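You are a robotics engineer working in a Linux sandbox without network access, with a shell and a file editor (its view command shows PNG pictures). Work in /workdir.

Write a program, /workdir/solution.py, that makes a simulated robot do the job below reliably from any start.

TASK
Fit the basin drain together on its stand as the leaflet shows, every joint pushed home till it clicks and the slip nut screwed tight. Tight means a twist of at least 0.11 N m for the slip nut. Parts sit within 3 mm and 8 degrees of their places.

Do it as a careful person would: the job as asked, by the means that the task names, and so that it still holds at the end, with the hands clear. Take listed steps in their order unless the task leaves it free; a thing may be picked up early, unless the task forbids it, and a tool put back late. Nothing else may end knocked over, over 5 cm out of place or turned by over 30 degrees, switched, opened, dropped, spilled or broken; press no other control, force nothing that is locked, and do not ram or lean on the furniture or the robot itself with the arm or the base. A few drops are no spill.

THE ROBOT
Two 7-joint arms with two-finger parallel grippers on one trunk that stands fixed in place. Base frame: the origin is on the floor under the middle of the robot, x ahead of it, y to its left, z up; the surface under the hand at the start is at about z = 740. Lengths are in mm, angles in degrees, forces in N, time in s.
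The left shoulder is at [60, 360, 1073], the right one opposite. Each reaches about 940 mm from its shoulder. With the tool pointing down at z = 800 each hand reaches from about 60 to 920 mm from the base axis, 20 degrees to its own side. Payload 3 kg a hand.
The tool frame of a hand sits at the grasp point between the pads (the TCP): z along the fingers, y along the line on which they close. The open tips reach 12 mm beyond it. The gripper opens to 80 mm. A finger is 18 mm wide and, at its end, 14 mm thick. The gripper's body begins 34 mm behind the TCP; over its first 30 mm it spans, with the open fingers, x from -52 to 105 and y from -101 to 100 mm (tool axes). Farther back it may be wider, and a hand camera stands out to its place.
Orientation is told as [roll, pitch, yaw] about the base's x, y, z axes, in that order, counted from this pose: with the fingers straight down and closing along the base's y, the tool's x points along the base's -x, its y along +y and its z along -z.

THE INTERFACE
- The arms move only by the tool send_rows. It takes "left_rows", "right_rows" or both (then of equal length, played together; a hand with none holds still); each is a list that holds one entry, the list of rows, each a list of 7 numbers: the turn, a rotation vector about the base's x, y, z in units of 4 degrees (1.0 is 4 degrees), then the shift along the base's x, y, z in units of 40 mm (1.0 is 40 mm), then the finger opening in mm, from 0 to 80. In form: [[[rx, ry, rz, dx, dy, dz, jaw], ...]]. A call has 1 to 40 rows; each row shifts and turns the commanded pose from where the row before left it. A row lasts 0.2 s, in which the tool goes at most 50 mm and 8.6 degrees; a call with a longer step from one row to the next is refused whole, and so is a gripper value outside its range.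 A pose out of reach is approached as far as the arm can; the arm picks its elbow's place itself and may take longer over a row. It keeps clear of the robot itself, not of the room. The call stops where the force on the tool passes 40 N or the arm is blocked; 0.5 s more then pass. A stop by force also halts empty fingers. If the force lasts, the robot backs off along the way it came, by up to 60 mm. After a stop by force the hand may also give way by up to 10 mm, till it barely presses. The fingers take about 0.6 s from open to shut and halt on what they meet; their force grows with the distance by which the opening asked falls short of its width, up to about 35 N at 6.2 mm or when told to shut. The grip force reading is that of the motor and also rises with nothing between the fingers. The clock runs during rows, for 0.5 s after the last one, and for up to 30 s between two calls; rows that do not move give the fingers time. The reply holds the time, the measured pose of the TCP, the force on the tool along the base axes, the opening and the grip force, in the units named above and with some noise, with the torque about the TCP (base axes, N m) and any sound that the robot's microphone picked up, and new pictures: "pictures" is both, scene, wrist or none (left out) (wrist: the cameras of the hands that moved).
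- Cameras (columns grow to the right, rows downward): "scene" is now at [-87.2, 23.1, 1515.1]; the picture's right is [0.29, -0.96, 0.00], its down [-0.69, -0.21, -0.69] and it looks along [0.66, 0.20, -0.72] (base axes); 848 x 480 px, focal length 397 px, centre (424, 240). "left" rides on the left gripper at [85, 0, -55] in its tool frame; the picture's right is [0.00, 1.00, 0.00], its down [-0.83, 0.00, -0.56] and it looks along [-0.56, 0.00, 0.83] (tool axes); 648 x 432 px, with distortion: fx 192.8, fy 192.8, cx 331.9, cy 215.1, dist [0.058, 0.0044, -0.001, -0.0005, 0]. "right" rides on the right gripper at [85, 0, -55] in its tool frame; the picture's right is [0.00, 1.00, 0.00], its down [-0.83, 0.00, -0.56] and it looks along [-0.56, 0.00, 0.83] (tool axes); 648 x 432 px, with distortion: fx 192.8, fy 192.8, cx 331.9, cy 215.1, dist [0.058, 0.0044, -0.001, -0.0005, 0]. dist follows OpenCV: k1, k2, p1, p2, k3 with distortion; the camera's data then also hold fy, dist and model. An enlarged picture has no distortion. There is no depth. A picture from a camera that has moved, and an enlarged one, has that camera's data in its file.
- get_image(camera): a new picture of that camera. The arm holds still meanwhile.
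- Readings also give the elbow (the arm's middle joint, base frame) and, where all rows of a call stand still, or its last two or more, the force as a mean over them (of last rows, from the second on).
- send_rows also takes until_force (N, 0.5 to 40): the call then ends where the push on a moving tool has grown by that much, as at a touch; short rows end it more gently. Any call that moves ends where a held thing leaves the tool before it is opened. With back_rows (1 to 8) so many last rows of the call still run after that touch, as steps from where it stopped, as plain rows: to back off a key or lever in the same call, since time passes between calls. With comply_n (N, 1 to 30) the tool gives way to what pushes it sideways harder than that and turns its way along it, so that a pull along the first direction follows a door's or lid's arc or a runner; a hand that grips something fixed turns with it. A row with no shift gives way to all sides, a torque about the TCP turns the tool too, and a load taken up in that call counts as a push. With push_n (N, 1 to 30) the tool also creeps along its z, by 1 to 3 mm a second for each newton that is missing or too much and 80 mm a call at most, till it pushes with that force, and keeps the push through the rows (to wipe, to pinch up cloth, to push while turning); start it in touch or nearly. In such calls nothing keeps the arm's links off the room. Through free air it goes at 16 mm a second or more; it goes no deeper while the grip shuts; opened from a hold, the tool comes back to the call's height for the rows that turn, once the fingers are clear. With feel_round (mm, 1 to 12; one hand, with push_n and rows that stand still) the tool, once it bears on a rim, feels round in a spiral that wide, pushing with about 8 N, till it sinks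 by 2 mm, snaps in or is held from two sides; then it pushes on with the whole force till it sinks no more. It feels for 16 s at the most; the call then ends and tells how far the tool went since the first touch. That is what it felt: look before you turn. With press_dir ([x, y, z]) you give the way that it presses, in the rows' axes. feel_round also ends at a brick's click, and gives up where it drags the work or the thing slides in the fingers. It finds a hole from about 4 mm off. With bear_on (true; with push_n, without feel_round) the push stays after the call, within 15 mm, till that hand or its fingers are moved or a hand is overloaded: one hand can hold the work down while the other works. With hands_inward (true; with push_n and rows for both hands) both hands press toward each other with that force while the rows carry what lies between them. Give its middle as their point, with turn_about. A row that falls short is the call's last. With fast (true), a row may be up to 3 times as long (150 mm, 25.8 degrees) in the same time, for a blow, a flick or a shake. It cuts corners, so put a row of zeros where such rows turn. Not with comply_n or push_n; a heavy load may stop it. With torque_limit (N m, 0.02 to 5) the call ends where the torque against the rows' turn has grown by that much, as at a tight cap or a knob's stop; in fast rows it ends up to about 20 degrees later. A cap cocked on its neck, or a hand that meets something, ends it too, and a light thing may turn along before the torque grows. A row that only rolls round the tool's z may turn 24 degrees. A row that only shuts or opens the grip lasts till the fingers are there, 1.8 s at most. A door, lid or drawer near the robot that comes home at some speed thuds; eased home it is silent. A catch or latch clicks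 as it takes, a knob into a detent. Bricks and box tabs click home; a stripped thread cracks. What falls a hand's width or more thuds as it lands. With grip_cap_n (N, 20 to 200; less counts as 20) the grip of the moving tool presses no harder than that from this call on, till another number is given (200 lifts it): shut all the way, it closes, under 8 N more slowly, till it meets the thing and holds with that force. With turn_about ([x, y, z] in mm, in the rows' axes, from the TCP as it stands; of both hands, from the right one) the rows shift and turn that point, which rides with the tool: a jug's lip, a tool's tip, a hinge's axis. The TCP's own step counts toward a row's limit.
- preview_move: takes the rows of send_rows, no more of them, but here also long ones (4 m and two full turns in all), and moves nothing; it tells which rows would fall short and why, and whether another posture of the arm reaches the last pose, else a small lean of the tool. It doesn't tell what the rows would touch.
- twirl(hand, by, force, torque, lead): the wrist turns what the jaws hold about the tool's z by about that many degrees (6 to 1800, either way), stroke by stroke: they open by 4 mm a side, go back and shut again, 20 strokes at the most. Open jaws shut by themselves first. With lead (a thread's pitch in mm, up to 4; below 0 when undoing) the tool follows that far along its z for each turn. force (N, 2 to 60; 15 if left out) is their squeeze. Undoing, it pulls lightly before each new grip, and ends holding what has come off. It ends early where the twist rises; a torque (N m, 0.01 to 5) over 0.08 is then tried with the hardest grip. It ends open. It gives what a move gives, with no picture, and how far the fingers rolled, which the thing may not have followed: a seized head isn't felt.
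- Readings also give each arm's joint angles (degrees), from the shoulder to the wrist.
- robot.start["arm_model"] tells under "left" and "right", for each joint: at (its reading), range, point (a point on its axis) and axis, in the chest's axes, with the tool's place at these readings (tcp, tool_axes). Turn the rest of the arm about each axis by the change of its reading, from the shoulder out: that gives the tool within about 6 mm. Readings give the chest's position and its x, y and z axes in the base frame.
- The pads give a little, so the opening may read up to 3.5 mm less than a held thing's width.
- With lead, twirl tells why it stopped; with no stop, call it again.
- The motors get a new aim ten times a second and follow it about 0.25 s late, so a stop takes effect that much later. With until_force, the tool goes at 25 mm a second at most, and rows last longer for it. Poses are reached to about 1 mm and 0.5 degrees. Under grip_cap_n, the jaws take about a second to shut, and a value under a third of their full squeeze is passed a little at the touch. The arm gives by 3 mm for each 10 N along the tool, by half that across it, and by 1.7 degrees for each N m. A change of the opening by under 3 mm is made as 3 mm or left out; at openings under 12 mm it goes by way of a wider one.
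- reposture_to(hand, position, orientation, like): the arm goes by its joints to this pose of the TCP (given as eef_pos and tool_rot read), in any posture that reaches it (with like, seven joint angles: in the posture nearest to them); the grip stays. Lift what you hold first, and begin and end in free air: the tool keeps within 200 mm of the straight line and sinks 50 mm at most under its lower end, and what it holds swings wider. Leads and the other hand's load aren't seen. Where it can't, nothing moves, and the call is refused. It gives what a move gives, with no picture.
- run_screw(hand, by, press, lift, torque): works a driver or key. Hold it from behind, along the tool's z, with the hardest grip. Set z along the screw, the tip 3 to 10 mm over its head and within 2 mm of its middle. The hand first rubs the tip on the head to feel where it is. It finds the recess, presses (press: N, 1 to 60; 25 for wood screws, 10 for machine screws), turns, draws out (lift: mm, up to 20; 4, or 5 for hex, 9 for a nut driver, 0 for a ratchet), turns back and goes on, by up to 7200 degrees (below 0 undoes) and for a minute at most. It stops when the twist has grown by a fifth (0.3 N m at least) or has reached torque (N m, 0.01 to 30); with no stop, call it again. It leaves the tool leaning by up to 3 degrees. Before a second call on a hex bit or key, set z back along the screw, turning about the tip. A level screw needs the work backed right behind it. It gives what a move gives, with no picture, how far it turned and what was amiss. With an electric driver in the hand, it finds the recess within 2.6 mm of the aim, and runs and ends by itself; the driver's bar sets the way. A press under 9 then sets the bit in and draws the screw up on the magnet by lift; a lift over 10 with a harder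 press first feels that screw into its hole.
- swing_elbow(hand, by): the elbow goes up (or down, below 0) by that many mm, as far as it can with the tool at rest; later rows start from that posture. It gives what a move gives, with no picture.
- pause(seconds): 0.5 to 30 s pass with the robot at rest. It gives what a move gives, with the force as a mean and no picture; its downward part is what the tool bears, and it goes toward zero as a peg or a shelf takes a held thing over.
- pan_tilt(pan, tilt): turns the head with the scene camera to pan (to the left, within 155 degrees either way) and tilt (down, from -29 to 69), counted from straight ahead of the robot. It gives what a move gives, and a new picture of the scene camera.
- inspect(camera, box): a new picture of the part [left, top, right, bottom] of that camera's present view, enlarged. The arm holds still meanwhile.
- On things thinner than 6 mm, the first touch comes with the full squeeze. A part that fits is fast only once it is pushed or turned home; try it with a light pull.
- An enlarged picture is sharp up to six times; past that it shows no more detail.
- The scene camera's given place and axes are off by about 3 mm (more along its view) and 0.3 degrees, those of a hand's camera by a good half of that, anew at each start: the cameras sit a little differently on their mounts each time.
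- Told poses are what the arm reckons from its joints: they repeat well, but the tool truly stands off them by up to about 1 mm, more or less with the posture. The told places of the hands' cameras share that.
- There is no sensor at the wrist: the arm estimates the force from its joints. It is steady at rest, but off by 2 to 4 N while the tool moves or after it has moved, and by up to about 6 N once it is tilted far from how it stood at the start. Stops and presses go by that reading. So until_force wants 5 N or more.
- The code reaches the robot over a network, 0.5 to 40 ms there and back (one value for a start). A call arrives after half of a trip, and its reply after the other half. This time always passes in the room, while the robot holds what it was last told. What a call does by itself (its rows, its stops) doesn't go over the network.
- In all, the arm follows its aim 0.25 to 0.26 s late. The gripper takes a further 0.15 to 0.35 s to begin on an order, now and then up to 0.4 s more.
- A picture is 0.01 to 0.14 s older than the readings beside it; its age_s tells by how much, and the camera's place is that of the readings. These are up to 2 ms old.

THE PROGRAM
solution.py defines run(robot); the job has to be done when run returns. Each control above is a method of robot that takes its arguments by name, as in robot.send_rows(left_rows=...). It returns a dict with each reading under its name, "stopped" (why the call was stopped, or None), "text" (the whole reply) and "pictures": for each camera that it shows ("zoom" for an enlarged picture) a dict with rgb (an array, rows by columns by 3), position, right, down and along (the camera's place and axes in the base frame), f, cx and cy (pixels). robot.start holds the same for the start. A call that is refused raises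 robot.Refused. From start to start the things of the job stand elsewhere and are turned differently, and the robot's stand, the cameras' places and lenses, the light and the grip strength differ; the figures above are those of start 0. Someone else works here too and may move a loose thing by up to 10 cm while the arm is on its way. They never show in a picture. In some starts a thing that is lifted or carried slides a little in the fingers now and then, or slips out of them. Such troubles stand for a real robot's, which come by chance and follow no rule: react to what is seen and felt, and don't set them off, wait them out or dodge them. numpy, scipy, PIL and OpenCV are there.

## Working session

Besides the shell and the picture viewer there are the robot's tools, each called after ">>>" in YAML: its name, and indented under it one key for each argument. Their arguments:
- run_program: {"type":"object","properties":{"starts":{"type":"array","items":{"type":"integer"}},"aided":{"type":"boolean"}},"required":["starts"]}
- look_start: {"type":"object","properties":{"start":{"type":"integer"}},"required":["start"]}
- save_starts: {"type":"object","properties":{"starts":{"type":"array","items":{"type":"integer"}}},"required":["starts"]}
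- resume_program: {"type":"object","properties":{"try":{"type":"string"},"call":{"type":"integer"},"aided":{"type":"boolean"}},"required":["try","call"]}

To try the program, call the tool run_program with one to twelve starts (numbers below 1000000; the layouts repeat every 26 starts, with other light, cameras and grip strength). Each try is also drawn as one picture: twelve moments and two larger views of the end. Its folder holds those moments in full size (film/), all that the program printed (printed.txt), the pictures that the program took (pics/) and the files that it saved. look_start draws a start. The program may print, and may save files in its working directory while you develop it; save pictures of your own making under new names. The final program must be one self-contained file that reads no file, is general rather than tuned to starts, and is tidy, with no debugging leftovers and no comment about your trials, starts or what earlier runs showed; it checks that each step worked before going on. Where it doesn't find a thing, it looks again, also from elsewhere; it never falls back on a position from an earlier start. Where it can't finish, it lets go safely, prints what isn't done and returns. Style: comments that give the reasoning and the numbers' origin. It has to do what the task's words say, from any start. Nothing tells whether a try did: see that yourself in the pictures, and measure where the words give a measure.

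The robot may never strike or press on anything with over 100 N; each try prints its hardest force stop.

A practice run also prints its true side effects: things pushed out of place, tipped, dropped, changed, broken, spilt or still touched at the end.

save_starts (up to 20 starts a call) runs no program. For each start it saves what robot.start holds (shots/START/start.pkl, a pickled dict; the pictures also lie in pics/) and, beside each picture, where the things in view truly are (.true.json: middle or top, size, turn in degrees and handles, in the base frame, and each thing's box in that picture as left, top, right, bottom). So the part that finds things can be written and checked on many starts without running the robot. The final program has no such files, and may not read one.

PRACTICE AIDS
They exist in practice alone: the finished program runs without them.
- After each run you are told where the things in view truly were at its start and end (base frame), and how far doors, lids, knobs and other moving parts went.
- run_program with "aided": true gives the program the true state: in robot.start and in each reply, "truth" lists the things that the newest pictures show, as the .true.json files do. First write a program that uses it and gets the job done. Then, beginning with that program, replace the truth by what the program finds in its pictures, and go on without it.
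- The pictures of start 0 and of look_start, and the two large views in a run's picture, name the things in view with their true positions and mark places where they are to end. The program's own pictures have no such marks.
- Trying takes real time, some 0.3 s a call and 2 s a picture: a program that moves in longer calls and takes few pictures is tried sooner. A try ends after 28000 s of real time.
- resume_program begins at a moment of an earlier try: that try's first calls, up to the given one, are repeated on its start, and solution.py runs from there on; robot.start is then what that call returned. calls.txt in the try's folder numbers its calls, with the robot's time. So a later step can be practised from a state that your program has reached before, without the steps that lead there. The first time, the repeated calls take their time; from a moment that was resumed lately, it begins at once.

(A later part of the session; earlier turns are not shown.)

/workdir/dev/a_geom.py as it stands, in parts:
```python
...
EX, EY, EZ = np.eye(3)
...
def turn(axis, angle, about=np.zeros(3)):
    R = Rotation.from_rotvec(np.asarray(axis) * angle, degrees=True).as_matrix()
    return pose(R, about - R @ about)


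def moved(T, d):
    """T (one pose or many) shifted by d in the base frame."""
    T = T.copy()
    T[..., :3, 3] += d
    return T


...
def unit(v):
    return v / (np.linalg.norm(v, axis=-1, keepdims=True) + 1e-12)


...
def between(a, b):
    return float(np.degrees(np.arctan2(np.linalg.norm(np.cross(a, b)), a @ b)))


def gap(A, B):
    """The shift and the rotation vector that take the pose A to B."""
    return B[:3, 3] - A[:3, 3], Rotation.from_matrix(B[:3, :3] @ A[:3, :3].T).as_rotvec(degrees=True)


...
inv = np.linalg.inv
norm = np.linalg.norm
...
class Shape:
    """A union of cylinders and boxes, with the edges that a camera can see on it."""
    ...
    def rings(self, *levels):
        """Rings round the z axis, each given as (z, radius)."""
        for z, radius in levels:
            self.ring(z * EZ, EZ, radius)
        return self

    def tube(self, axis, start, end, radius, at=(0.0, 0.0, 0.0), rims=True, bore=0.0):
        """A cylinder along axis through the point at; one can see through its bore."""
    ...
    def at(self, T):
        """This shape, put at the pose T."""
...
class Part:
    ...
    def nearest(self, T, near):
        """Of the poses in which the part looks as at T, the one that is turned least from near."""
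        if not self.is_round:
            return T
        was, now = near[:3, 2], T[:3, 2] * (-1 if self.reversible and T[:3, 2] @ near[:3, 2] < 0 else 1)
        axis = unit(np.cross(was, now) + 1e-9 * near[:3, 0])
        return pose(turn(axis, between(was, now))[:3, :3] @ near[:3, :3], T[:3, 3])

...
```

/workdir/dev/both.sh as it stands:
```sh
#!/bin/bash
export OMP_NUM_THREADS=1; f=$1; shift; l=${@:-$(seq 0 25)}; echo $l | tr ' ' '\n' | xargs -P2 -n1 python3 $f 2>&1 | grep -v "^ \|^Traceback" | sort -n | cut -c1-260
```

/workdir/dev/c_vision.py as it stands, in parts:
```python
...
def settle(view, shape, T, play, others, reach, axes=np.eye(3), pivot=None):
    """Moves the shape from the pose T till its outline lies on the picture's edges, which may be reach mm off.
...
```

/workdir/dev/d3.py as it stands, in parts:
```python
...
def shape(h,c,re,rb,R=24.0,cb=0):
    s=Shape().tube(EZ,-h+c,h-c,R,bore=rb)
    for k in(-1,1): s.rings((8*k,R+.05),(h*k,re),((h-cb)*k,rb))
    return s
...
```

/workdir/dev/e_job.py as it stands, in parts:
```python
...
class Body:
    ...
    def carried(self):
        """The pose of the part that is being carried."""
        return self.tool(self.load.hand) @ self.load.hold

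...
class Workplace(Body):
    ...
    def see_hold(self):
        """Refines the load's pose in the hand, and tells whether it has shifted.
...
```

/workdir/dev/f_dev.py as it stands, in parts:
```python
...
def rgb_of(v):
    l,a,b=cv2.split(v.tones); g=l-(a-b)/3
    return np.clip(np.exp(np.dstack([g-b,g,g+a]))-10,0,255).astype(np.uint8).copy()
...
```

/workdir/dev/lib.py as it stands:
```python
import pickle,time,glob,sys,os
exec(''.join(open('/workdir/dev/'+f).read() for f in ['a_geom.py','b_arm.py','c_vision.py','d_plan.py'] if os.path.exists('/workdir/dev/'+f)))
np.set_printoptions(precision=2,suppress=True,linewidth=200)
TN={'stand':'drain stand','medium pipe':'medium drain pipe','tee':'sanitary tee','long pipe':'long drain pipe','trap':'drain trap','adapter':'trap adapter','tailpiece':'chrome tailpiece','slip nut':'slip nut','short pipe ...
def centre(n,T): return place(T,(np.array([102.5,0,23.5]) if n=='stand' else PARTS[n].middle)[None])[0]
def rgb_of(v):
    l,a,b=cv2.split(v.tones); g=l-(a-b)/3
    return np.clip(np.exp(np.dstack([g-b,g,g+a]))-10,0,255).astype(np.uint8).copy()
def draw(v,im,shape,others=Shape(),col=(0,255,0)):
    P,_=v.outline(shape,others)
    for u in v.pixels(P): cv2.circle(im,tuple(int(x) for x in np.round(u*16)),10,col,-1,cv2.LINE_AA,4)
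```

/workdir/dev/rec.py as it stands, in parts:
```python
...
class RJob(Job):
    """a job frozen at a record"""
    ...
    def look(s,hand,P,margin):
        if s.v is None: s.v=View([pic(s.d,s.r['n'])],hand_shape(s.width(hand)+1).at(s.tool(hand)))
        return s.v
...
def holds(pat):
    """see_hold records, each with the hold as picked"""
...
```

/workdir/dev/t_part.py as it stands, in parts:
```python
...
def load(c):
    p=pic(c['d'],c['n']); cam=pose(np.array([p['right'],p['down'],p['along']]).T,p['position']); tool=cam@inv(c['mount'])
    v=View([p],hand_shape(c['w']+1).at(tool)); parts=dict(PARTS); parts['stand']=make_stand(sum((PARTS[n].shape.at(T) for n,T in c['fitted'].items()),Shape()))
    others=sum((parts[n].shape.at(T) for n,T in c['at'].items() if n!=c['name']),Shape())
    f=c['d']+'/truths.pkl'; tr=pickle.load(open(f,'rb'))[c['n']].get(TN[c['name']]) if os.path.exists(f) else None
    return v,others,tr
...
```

```bash
cd /workdir/dev; cat > t_hold.py <<'E'
from rec import *
part=int(sys.argv[1]); pat=os.environ.get('PAT','029*'); rng=np.random.default_rng(part); out=[]
for i,(d,r,h,f) in enumerate(holds(pat)):
    if i%2!=part or (d[-2:]=='68' and r['n']>100): continue
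    j=RJob(d,r); j.load.hold=h; L=j.load
    try: j.see_hold()
    except Trouble as e: print(d[-11:],r['n'],L.name,'TROUBLE'); continue
    s,w=gap(h,L.hold); ref=L.hold; res=[]
    for ang,sh in((3,2),(8,5),(20,8)):
        L.hold=moved(turn(EY,ang*rng.choice([-1,1]))@ref,unit(rng.normal(size=3)*[1,0,1])*sh)
        try: j.see_hold()
        except Trouble: res.append((99,99)); continue
        a,b=gap(ref,L.part.nearest(L.hold,ref)); res.append((norm(a),norm(b)))
    res=np.array(res); out.append([norm(w),*res[:,1]])
    if norm(w)>1.5 or norm(s)>3.5 or (res>[2,1.5]).any(): print(d[-11:],r['n'],L.name,'F' if f else '',s.round(1),w.round(1),'|',res.round(1).tolist())
print('pct',np.percentile(out,[50,90],axis=0).round(2).tolist())
E
time ./both.sh t_hold.py 0 1
```

```text
/029_start5 111 long pipe F [-0.2  0.  -0.4] [0.  0.1 0.4] | [[0.0, 0.0], [2.4, 6.6], [41.3, 47.3]]
/029_start5 124 long pipe  [-0.2  0.4 -0.8] [ 0.  -0.3  0.3] | [[0.0, 0.0], [1.0, 2.8], [35.4, 24.2]]
/029_start5 189 adapter F [ 0.9  0.4 -0.7] [-0.3  0.8 -0.3] | [[0.1, 0.2], [0.1, 0.2], [19.0, 19.3]]
/029_start5 195 adapter  [ 1.6 -0.4  0.1] [0.1 1.5 0.1] | [[2.8, 5.7], [19.6, 2.4], [16.3, 2.0]]
/029_start5 197 adapter  [ 2.  -0.6  0.3] [0.2 1.8 0.2] | [[0.2, 0.3], [20.0, 0.6], [19.6, 2.8]]
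/029_start5 199 adapter  [ 2.2 -0.6  0.1] [0.2 1.8 0.2] | [[0.1, 0.1], [3.1, 6.4], [16.4, 1.1]]
/029_start5 26 medium pipe F [ 0.9 -1.1 -0.7] [-0.2  0.4 -0.7] | [[0.0, 0.0], [5.7, 0.5], [13.6, 18.8]]
/029_start5 33 medium pipe  [ 1.9 -1.2 -0.1] [-0.2 -0.  -0.6] | [[0.0, 0.0], [5.8, 0.6], [5.7, 0.6]]
/029_start5 65 tee F [ 1.2  0.5 -0.4] [ 0.1 -0.3  1.6] | [[0.0, 0.0], [0.0, 0.0], [0.0, 0.0]]
/029_start5 67 tee  [ 1.8  0.7 -0.7] [ 0.3 -0.3  1.6] | [[0.0, 0.0], [0.0, 0.0], [0.0, 0.0]]
/029_start6 161 trap  [ 0.8 -2.1 -1.7] [  6.  -20.1   1.5] | [[0.3, 0.8], [0.2, 0.6], [0.2, 0.6]]
/029_start6 201 trap  [ 0.1 -2.  -0.9] [-0.1 -1.6  0.4] | [[0.0, 0.0], [0.0, 0.0], [0.0, 0.1]]
/029_start6 227 adapter F [ 1.3 -2.5  3.1] [1.6 5.9 1.6] | [[4.1, 0.4], [4.2, 3.0], [18.7, 8.8]]
/029_start6 232 adapter  [ 0.8 -2.4  1.6] [0.9 3.3 0.8] | [[1.9, 2.5], [1.9, 3.8], [3.0, 5.2]]
/029_start6 450 short pipe F [ 0.8  1.9 -1. ] [ 0.  -0.2  0.1] | [[3.3, 3.2], [0.1, 0.0], [9.9, 18.2]]
/029_start6 457 short pipe  [ 1.9  1.2 -0.8] [ 0.  -0.9  0.1] | [[0.3, 0.9], [4.7, 7.8], [7.8, 1.9]]
/029_start6 64 tee F [ 0.9 -1.2 -0.2] [-1.2  0.   1.1] | [[0.0, 0.1], [0.1, 0.2], [0.1, 0.2]]
/029_start6 68 tee  [ 0.7 -0.9 -0.2] [-1.2 -0.   1.1] | [[0.1, 0.1], [0.0, 0.1], [0.0, 0.2]]
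/029_start7 113 long pipe  [-0.   0.1  0.1] [-0.  -0.3 -0.2] | [[0.0, 0.0], [2.6, 5.5], [4.8, 0.7]]
/029_start7 15 medium pipe F [-3.9  2.7 -0. ] [0.1 0.7 0.4] | [[0.5, 0.6], [6.4, 5.7], [0.6, 0.4]]
/029_start7 214 adapter F [3.3 0.3 3.1] [-0.2  6.2 -0.2] | [[2.6, 5.3], [2.7, 5.4], [3.8, 3.3]]
/029_start7 219 adapter  [3.1 0.7 3.2] [-0.6  6.2 -0.7] | [[2.2, 1.6], [2.1, 0.8], [8.0, 4.1]]
/029_start7 22 medium pipe  [-3.2  3.1 -0.2] [ 0.3 -0.5  1. ] | [[0.7, 2.0], [1.1, 1.7], [3.2, 1.2]]
/029_start7 24 medium pipe  [-3.8  2.8 -0. ] [ 0.3 -1.   1.1] | [[0.7, 1.6], [0.7, 8.6], [0.5, 2.6]]
/029_start7 279 tailpiece F [ 0.8  4.7 -1.5] [ 0.2  0.3 -0. ] | [[0.1, 0.2], [0.1, 0.2], [0.1, 0.1]]
/029_start7 285 tailpiece  [ 1.1  3.8 -1.8] [ 0.3 -0.3 -0.1] | [[0.0, 0.1], [0.1, 0.1], [0.1, 0.1]]
/029_start7 302 slip nut F [-0.4  3.8 -1.6] [ 0.1 -0.  -0. ] | [[0.0, 0.1], [0.2, 0.1], [0.0, 0.1]]
/029_start7 309 slip nut  [-0.2  3.7 -1.5] [0.2 0.  0. ] | [[0.3, 0.2], [0.3, 0.2], [0.2, 0.1]]
/029_start7 469 short pipe F [ 1.8  3.  -1.9] [0.4 0.1 1.6] | [[0.1, 0.0], [0.1, 0.1], [0.1, 0.1]]
/029_start7 475 short pipe  [ 0.6  1.3 -0.7] [-0.4  1.  -1.4] | [[1.3, 1.9], [8.1, 5.1], [6.3, 2.2]]
/029_start7 497 cap F [-0.8  3.4 -0.3] [-0.3 -1.4  0. ] | [[0.9, 0.9], [2.5, 2.9], [0.7, 0.8]]
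/029_start7 502 cap  [ 0.6  3.7 -1.7] [-0.3 -1.   0. ] | [[1.7, 2.3], [2.0, 3.1], [0.7, 1.9]]
/029_start7 51 tee F [-10.7  -1.2   7.9] [-0.3  0.8  1.3] | [[1.0, 1.1], [1.0, 0.9], [19.7, 16.5]]
/029_start7 56 tee  [-0.8  0.5  0. ] [ 0.  -0.3 -1.1] | [[13.6, 4.4], [3.5, 7.3], [25.2, 19.8]]
/029_start7 74 tee F [ 0.6  2.9 -2.4] [ 0.9 -0.7 -1. ] | [[0.1, 0.1], [0.1, 0.1], [0.2, 0.1]]
/029_start7 79 tee  [ 1.6  3.1 -2.3] [ 0.7 -0.7 -0.9] | [[0.2, 0.1], [0.1, 0.1], [0.1, 0.1]]
/029_start8 104 long pipe  [ 0.2 -1.4 -1.5] [-0.3 -0.1 -1.1] | [[0.7, 1.1], [5.9, 0.7], [6.2, 0.9]]
/029_start8 106 long pipe  [ 0.3 -1.7 -1.9] [-0.3 -0.6 -1. ] | [[0.2, 0.3], [6.4, 2.2], [5.2, 0.4]]
/029_start8 191 adapter F [ 2.1 -3.6  1.9] [1.4 5.3 1.5] | [[1.9, 0.9], [1.5, 2.9], [21.2, 14.8]]
/029_start8 195 adapter  [ 1.2 -2.7  1.3] [1.4 2.4 1.4] | [[1.6, 6.2], [3.2, 9.6], [16.2, 3.0]]
/029_start8 197 adapter  [ 1.  -2.1  0.6] [1.1 1.4 1.1] | [[3.6, 6.3], [7.0, 11.1], [21.4, 11.0]]
/029_start8 370 short pipe  [ 3.4 -0.8 -2. ] [-0.  -0.3 -0. ] | [[0.1, 0.1], [5.5, 0.7], [5.5, 0.7]]
/029_start8 43 tee F [1.1 0.1 2.4] [0.1 4.2 0.4] | [[0.3, 0.3], [1.9, 1.9], [17.9, 16.4]]
/029_start8 48 tee  [ 1.2  0.3 -0. ] [-0.2  0.2 -0.1] | [[0.1, 0.1], [0.7, 0.9], [12.2, 17.9]]
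/029_start8 64 tee F [ 0.6 -0.9 -1.6] [-0.1 -0.4  0.1] | [[0.0, 0.0], [2.3, 0.7], [0.0, 0.0]]
/029_start8 91 long pipe F [-4.1 -1.7 -0.2] [-0.2  0.5 -0.7] | [[0.9, 1.0], [5.1, 2.6], [0.1, 0.4]]
pct [[0.61, 0.05, 0.1, 0.14], [1.91, 1.77, 5.54, 18.29]]
pct [[0.68, 0.05, 0.14, 0.12], [3.04, 1.08, 5.43, 6.32]]
029_start10 117 long pipe F [ 0.4  0.2 -0.6] [0.3 0.1 0.5] | [[0.0, 0.0], [8.5, 10.9], [14.2, 18.5]]
029_start10 134 long pipe  [1.2 0.6 0.6] [0.1 2.2 0.2] | [[0.0, 0.0], [12.7, 16.5], [10.4, 13.3]]
029_start10 15 medium pipe F [ 1.3  0.2 -1.9] [0.2 0.1 0.6] | [[0.0, 0.0], [0.0, 0.0], [18.8, 31.2]]
029_start10 21 medium pipe  [ 1.   1.1 -4.8] [ 0.1 -6.8  0.3] | [[0.1, 0.1], [0.1, 0.0], [0.2, 0.3]]
029_start10 23 medium pipe  [ 0.9  1.2 -4.4] [ 0.1 -6.8  0.3] | [[0.0, 0.0], [4.6, 1.2], [4.5, 1.2]]
029_start12 102 long pipe  [ 1.3 -0.7 -0.7] [-0.1 -0.7 -0.2] | [[0.0, 0.0], [5.1, 0.5], [5.5, 0.7]]
029_start12 211 adapter F [ 0.8 -1.1  0.4] [0.1 0.5 0.1] | [[4.8, 8.0], [5.3, 0.6], [4.7, 7.8]]
029_start12 216 adapter  [ 1.5 -1.1  0.9] [0.4 1.  0.4] | [[2.3, 2.1], [4.1, 7.8], [5.0, 8.7]]
029_start12 242 tailpiece  [ 0.6  0.7 -2.8] [-0.  -0.5  0. ] | [[0.1, 0.1], [14.3, 12.0], [7.6, 1.1]]
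029_start12 375 short pipe F [ 2.5 -0.3 -4.3] [ 0.  -1.  -0.2] | [[0.0, 0.0], [0.0, 0.0], [0.0, 0.0]]
029_start12 382 short pipe  [ 2.8  0.  -3.4] [ 0.  -0.8 -0. ] | [[0.0, 0.0], [0.2, 0.2], [0.1, 0.1]]
029_start12 40 tee F [-0.9 -0.6 -1.3] [-0.6 -1.   1.2] | [[0.5, 0.5], [3.7, 2.5], [3.8, 2.6]]
029_start12 45 tee  [-0.8 -0.  -0.1] [-0.7 -0.2  0.9] | [[1.3, 1.7], [3.5, 3.2], [3.8, 3.1]]
029_start12 61 tee F [ 0.5 -0.1 -1.7] [ 0.1 -0.2 -0.1] | [[0.2, 0.1], [0.1, 0.0], [0.9, 1.7]]
029_start12 67 tee  [ 1.   1.3 -1.3] [-0.   0.1  0.2] | [[1.9, 0.6], [2.2, 0.6], [7.3, 4.6]]
029_start12 88 long pipe F [ 1.4 -0.3 -1.3] [-0.  -0.3 -0.1] | [[1.4, 1.7], [5.6, 0.8], [25.7, 33.6]]
029_start14 125 long pipe F [0.2 1.2 0.4] [ 0.6 -0.1  0.6] | [[2.3, 3.0], [2.5, 3.1], [0.2, 0.0]]
029_start14 144 long pipe  [0.3 0.9 0.6] [ 0.6 -0.2  0.6] | [[1.7, 2.2], [8.0, 1.5], [19.7, 26.6]]
029_start14 146 long pipe  [-0.   1.1  0.8] [ 0.6 -0.1  0.6] | [[0.2, 0.0], [18.2, 24.5], [25.6, 29.6]]
029_start14 148 long pipe  [0.3 0.9 0.6] [ 0.7 -0.1  0.7] | [[0.1, 0.0], [5.9, 4.5], [0.1, 0.0]]
029_start14 169 long pipe  [0.2 1.2 0.5] [ 0.7 -0.   0.7] | [[0.0, 0.0], [1.5, 2.0], [0.1, 0.0]]
029_start14 171 long pipe  [1.5 1.3 1.6] [ 0.7 -0.1  0.7] | [[0.0, 0.0], [3.9, 4.8], [0.1, 0.0]]
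029_start14 20 medium pipe  [ 1.8 -0.6 -2.9] [-0.  -3.  -0.1] | [[0.0, 0.0], [0.3, 0.6], [0.0, 0.1]]
029_start14 22 medium pipe  [ 1.6 -0.6 -3.1] [-0.  -3.2  0. ] | [[0.0, 0.0], [4.5, 0.9], [0.3, 0.6]]
029_start14 271 long pipe  [2.5 1.2 3.3] [0.3 0.1 0.3] | [[0.0, 0.0], [4.3, 5.4], [4.3, 5.3]]
029_start14 76 tee F [-0.8 -1.  -2.3] [-0.  -0.7  0.3] | [[0.2, 0.2], [0.3, 0.3], [26.5, 22.5]]
029_start14 81 tee  [-3.8 -0.2  8.8] [-0.2  8.7 -0.5] | [[0.3, 0.1], [0.1, 0.0], [26.9, 25.6]]
029_start17 40 tee F [-1.9  0.1 -0.6] [ 0.1 -0.5 -0.3] | [[0.3, 0.4], [6.7, 7.4], [18.5, 21.6]]
029_start17 44 tee  [-0.3  0.5  0.5] [-0.2 -0.3 -0.2] | [[0.3, 0.4], [7.5, 9.3], [18.7, 22.0]]
029_start17 99 long pipe  [-1.9  1.1 -0. ] [-0.1 -1.  -0.2] | [[3.6, 0.7], [3.0, 0.6], [1.3, 0.5]]
029_start19 99 long pipe  [ 1.2  1.3 -2. ] [-0.1 -3.3 -0.2] | [[0.0, 0.0], [0.0, 0.0], [0.0, 0.0]]
029_start22 139 trap F [-2.3 -0.5  0.2] [-2.3 19.4 -0.9] | [[2.6, 4.4], [4.0, 3.3], [3.9, 3.5]]
029_start22 142 trap  [ 1.1 -1.2 -2.9] [-3.4 17.4 -1.4] | [[0.2, 1.1], [0.1, 2.0], [0.1, 2.0]]
029_start22 157 trap F [ 4.3 -0.4 -7.9] [ 3.7 -2.2  2.3] | [[0.0, 0.1], [0.0, 0.1], [0.0, 0.1]]
029_start22 172 trap  [ 4.1 -0.4 -7.1] [ 3.7 -2.5  2.3] | [[0.1, 0.1], [0.1, 0.1], [0.1, 0.1]]
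029_start22 200 adapter F [ 0.6 -1.  -0.6] [-0.   1.1 -0. ] | [[2.1, 4.4], [3.7, 6.7], [4.3, 7.9]]
029_start22 205 adapter  [ 1.3 -1.3 -1.1] [0.5 1.  0.5] | [[0.2, 0.3], [16.0, 2.6], [19.8, 3.8]]
029_start22 21 medium pipe  [ 2.6 -0.1 -0.8] [-0.1 -0.1 -0.5] | [[5.8, 0.9], [5.8, 1.1], [5.8, 0.9]]
029_start22 231 tailpiece  [ 0.1 -1.4 -0.9] [-0.8 -0.1 -0. ] | [[0.3, 0.3], [0.4, 0.1], [3.7, 4.7]]
029_start53 15 medium pipe F [ 1.7 -1.2 -1.4] [-0.  -0.3 -0.2] | [[0.0, 0.0], [1.9, 8.3], [0.0, 0.0]]
029_start53 66 medium pipe  [ 1.1 -1.3 -1.9] [ 0.  -0.1  0. ] | [[0.0, 0.0], [2.5, 2.5], [2.7, 2.3]]
029_start68 20 medium pipe  [ 1.6 -1.1 -0.7] [-0.  -0.3 -0.1] | [[0.0, 0.0], [5.4, 0.8], [6.0, 0.8]]
029_start68 94 medium pipe  [ 1.3 -1.2 -1. ] [-0.  -0.7 -0. ] | [[0.0, 0.0], [5.4, 0.9], [5.8, 2.4]]
real	1m27.801s
user	2m50.867s
sys	0m2.266s
```

```bash
cd /workdir/dev; cat > d4.py <<'E'
from rec import *
want=[('t5',195),('t6',227),('t7',214),('t8',191),('12',211),('t7',51),('17',40),('t8',43),('22',139)]
ims=[]
for d,r,h,f in holds('029*'):
    if (d[-2:],r['n']) in want:
        j=RJob(d,r); v=j.look(r['hand'],0,0); im=rgb_of(v); im=(255*(im/255.)**0.6).astype(np.uint8); j.load.hold=h; draw(v,im,j.load.part.shape.at(j.carried()))
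        j.see_hold(); draw(v,im,j.load.part.shape.at(j.carried()),col=(255,0,255)); im=cv2.resize(im,(600,400),interpolation=cv2.INTER_AREA); cv2.putText(im,d[-2:]+' %d'%r['n'],(5,15),0,0.5,(0,255,255)); ims.append(im)
cv2.imwrite('m.png',np.vstack([np.hstack(ims[i:i+3]) for i in(0,3,6)]))
E
python3 d4.py
```

```text
(no output)
```

View /workdir/dev/m.png

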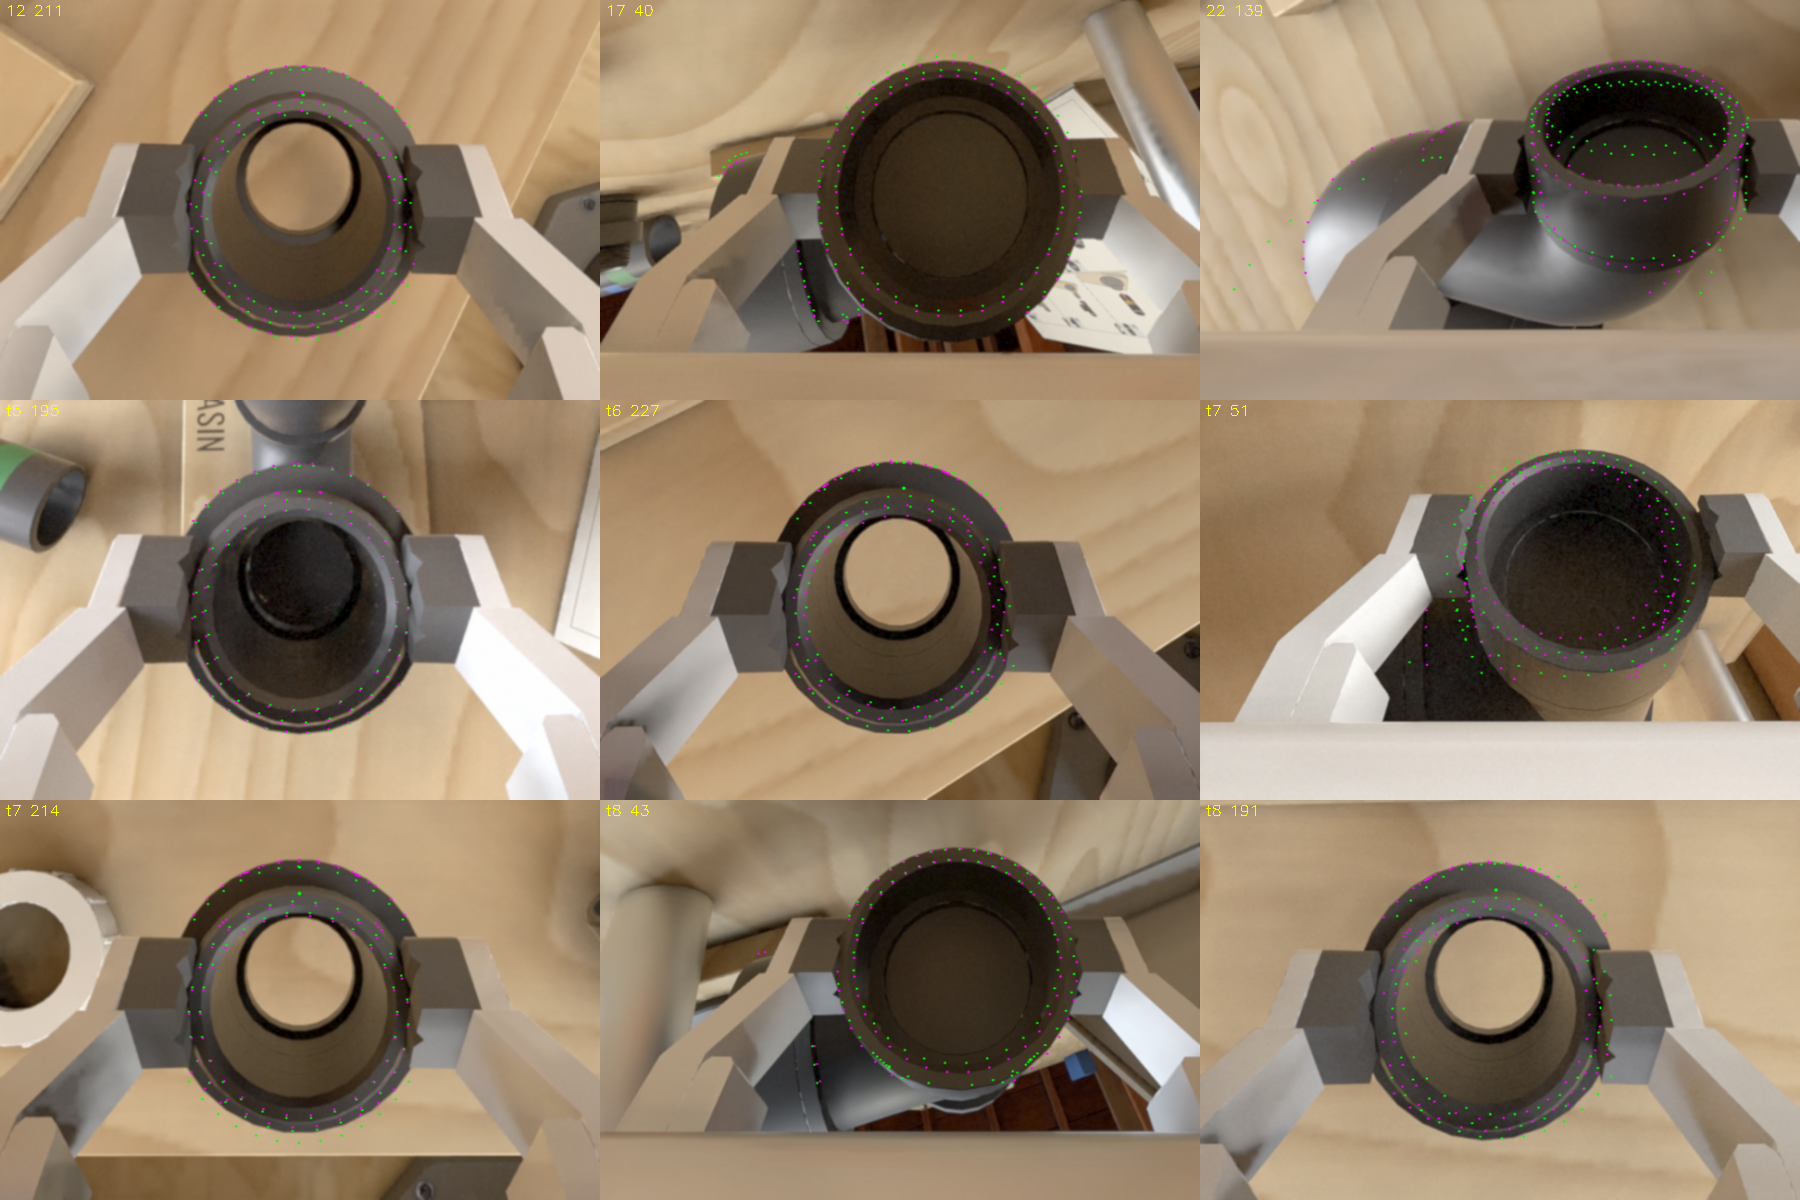

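```bash
cd /workdir/dev; cat > d5.py <<'E'
from rec import *
cases=[(RJob(d,r),h) for d,r,h,f in holds('029*') if r['load'][1]=='adapter']
cases+=[(RJob(d,r),h) for d,r,h,f in holds('02[67]*') if r['load'][1]=='adapter' and f] if 0 else []
for j,h in cases: j.look(j.load.hand,0,0)
print(len(cases))
def shape(zs=6,rs=13.8,rb=16.4,top=46,r1=19.8,r2=17.8,rt=21.4,zc=32,zt=45,ch=1.4):
    s=Shape().tube(EZ,0,zs,22.5,rims=False,bore=rs); s.limbs=s.limbs[:0]
    s.tube(EZ,1.2,19.7,24.1,bore=rb).tube(EZ,19.7,zc,27.3,bore=rb).tube(EZ,zc,zt,rt,rims=False,bore=rb)
    return s.rings((top,r1),(top,r2),(top-ch,rb),(zs,rb-.05),(zs,rs),(0,rs))
def ev(**k):
    es=[];an=[];sh=shape(**k);dz=[]
    for j,h in cases:
        tool=j.tool(j.load.hand)
        T,e=settle(j.v,sh,tool@h,(5,2,5,1.5,6,3),Shape(),5,tool[:3,:3],tool[:3,3]); es.append(e); an.append(between(T[:3,2],(tool@h)[:3,2])); dz.append((inv(tool@h)@T)[2,3])
    return np.mean(es),np.percentile(an,[50,80,100]),np.mean(dz)
b=dict(zs=6,rs=13.8,rb=16.4,top=46,r1=19.8,r2=17.8,rt=21.4,zc=32,zt=45,ch=1.4); best=ev(**b); print(best)
for step in(.8,.4,.2):
  for key in b:
    if key=='top': continue
    for sg in(1,-1):
        while True:
            c={**b,key:round(b[key]+sg*step,2)}; r=ev(**c)
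            if r[0]>best[0]+.001: b,best=c,r
            else: break
  print(b,best,flush=True)
ims=[]
for j,h in cases[::3][:6]:
    tool=j.tool(j.load.hand); sh=shape(**b); T,e=settle(j.v,sh,tool@h,(5,2,5,1.5,6,3),Shape(),5,tool[:3,:3],tool[:3,3])
    im=rgb_of(j.v); im=(255*(im/255.)**0.6).astype(np.uint8); draw(j.v,im,sh.at(T)); H,W=im.shape[:2]; ims.append(cv2.resize(im[H//10:-H//10,W//4:-W//4],(500,520),interpolation=cv2.INTER_AREA))
cv2.imwrite('m.png',np.vstack([np.hstack(ims[i:i+3]) for i in(0,3)]))
E
python3 d5.py
```

```text
15
(np.float64(0.7632470821808177), array([0.88, 1.7 , 2.23]), np.float64(0.3017652220520783))
{'zs': 6.8, 'rs': 13.8, 'rb': 16.4, 'top': 46, 'r1': 19.8, 'r2': 17.8, 'rt': 21.4, 'zc': 31.2, 'zt': 46.6, 'ch': 2.2} (np.float64(0.7833199144453022), array([0.89, 1.2 , 1.41]), np.float64(0.43594836996327707))
{'zs': 6.4, 'rs': 14.2, 'rb': 16.4, 'top': 46, 'r1': 19.8, 'r2': 17.8, 'rt': 21.8, 'zc': 31.2, 'zt': 46.6, 'ch': 1.8} (np.float64(0.8231520507556076), array([0.62, 0.97, 2.36]), np.float64(0.027984399886402875))
{'zs': 6.4, 'rs': 14.2, 'rb': 16.4, 'top': 46, 'r1': 19.8, 'r2': 17.8, 'rt': 21.8, 'zc': 31.2, 'zt': 46.6, 'ch': 1.8} (np.float64(0.8231520507556076), array([0.62, 0.97, 2.36]), np.float64(0.027984399886402875))Traceback (most recent call last):
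  File "/workdir/dev/d5.py", line 30, in <module>
    cv2.imwrite('m.png',np.vstack([np.hstack(ims[i:i+3]) for i in(0,3)]))
                        ~~~~~~~~~^^^^^^^^^^^^^^^^^^^^^^^^^^^^^^^^^^^^^^^
    return _nx.concatenate(arrs, 0, dtype=dtype, casting=casting)
           ~~~~~~~~~~~~~~~^^^^^^^^^^^^^^^^^^^^^^^^^^^^^^^^^^^^^^^
ValueError: all the input array dimensions except for the concatenation axis must match exactly, but along dimension 1, the array at index 0 has size 1500 and the array at index 1 has size 1000
```

View /workdir/dev/m.png

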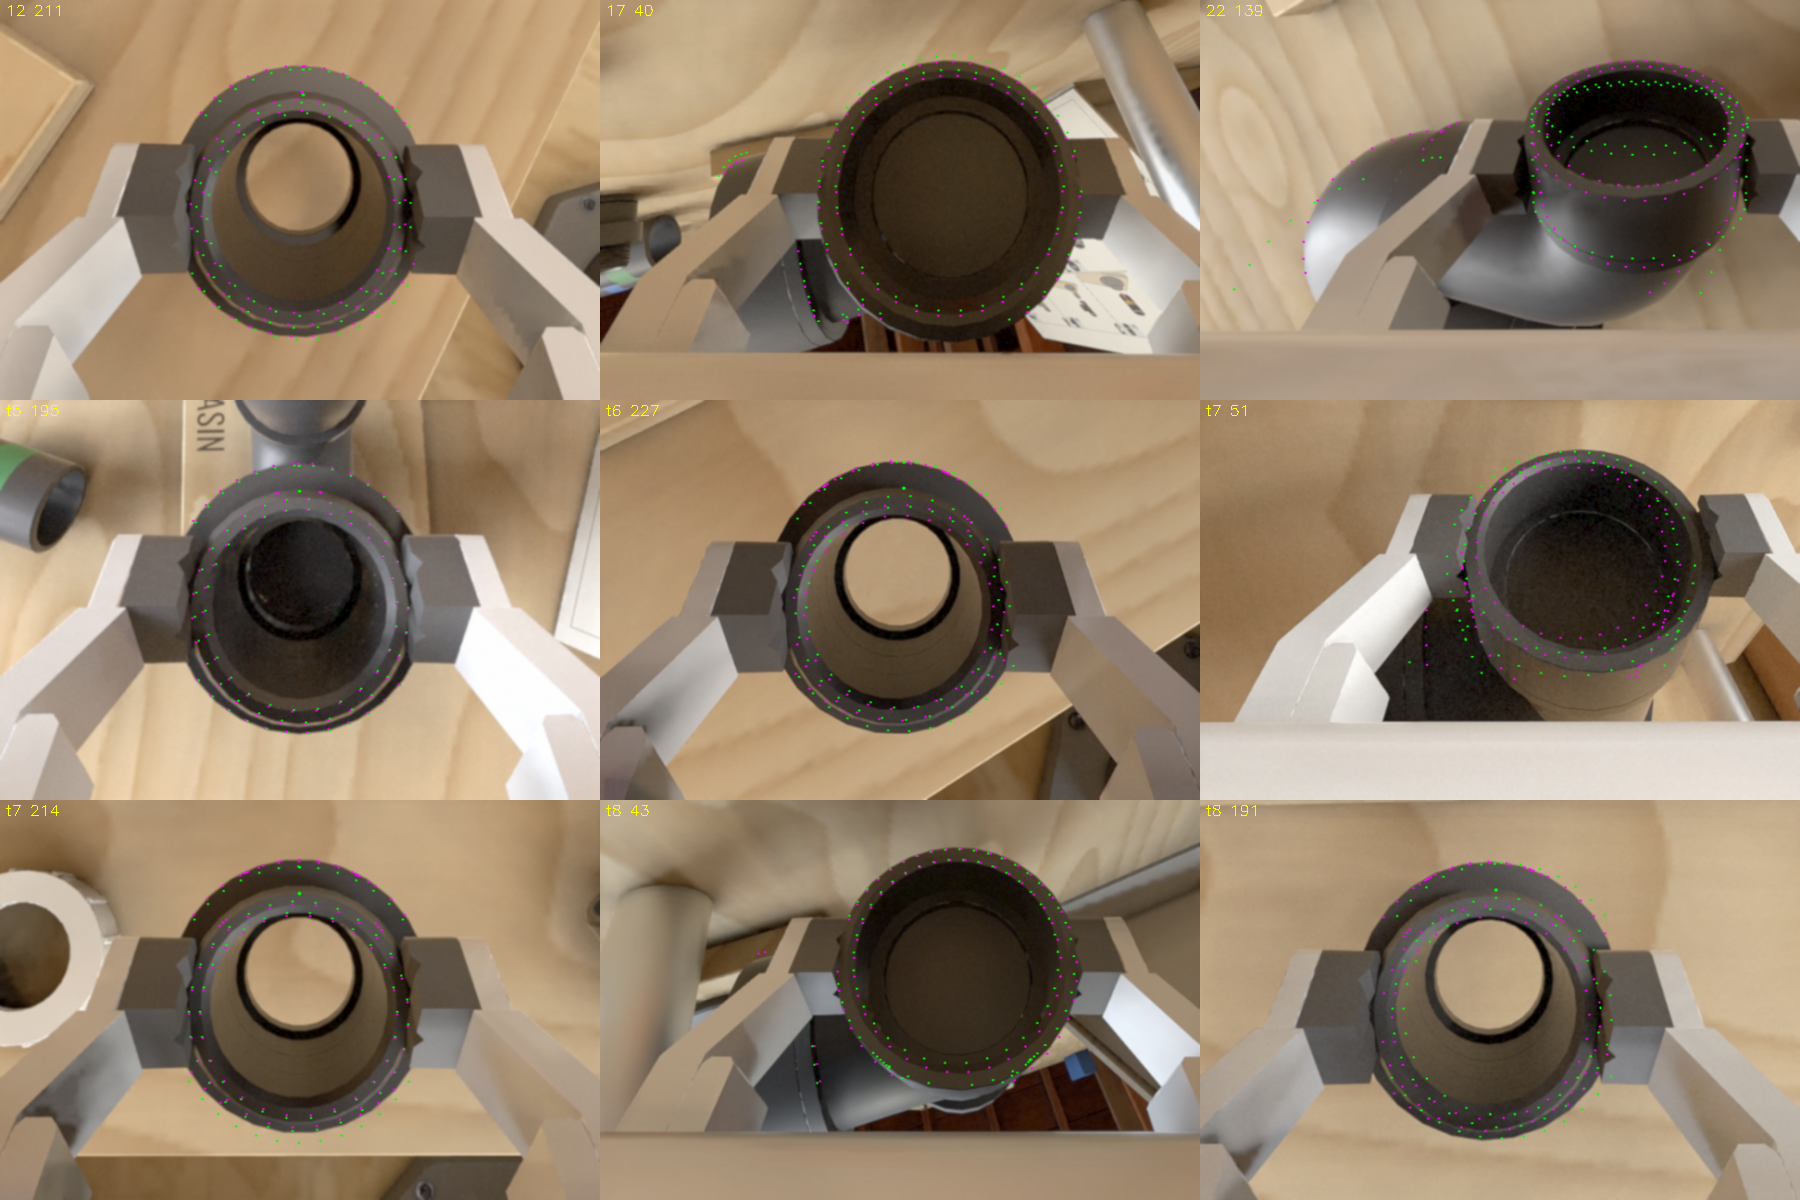

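```bash
cd /workdir; wc -l dev/*.py | tail -40; ls runs | tail -5
```

```text
   346 dev/d_plan.py
   725 dev/e_job.py
     4 dev/ed.py
   116 dev/f_dev.py
    28 dev/g1.py
    31 dev/g2.py
    12 dev/g3.py
    13 dev/g4.py
    24 dev/g5.py
    12 dev/g6.py
    91 dev/geo0.py
    11 dev/lib.py
    12 dev/mont.py
    41 dev/p1.py
    29 dev/rec.py
    13 dev/st1.py
    10 dev/st2.py
     5 dev/stop.py
    11 dev/summ.py
    12 dev/t2.py
    13 dev/t3.py
     9 dev/t4.py
    12 dev/t5.py
     3 dev/t6.py
    20 dev/t_arm.py
    15 dev/t_false.py
    16 dev/t_hold.py
    55 dev/t_kin.py
    24 dev/t_part.py
    28 dev/t_plan.py
    14 dev/t_survey.py
    15 dev/x.py
    30 dev/x1.py
    26 dev/x2.py
    12 dev/x3.py
    30 dev/x4.py
    21 dev/x5.py
    21 dev/x6.py
    10 dev/x7.py
  2784 total
029_start53
029_start6
029_start68
029_start7
029_start8
```

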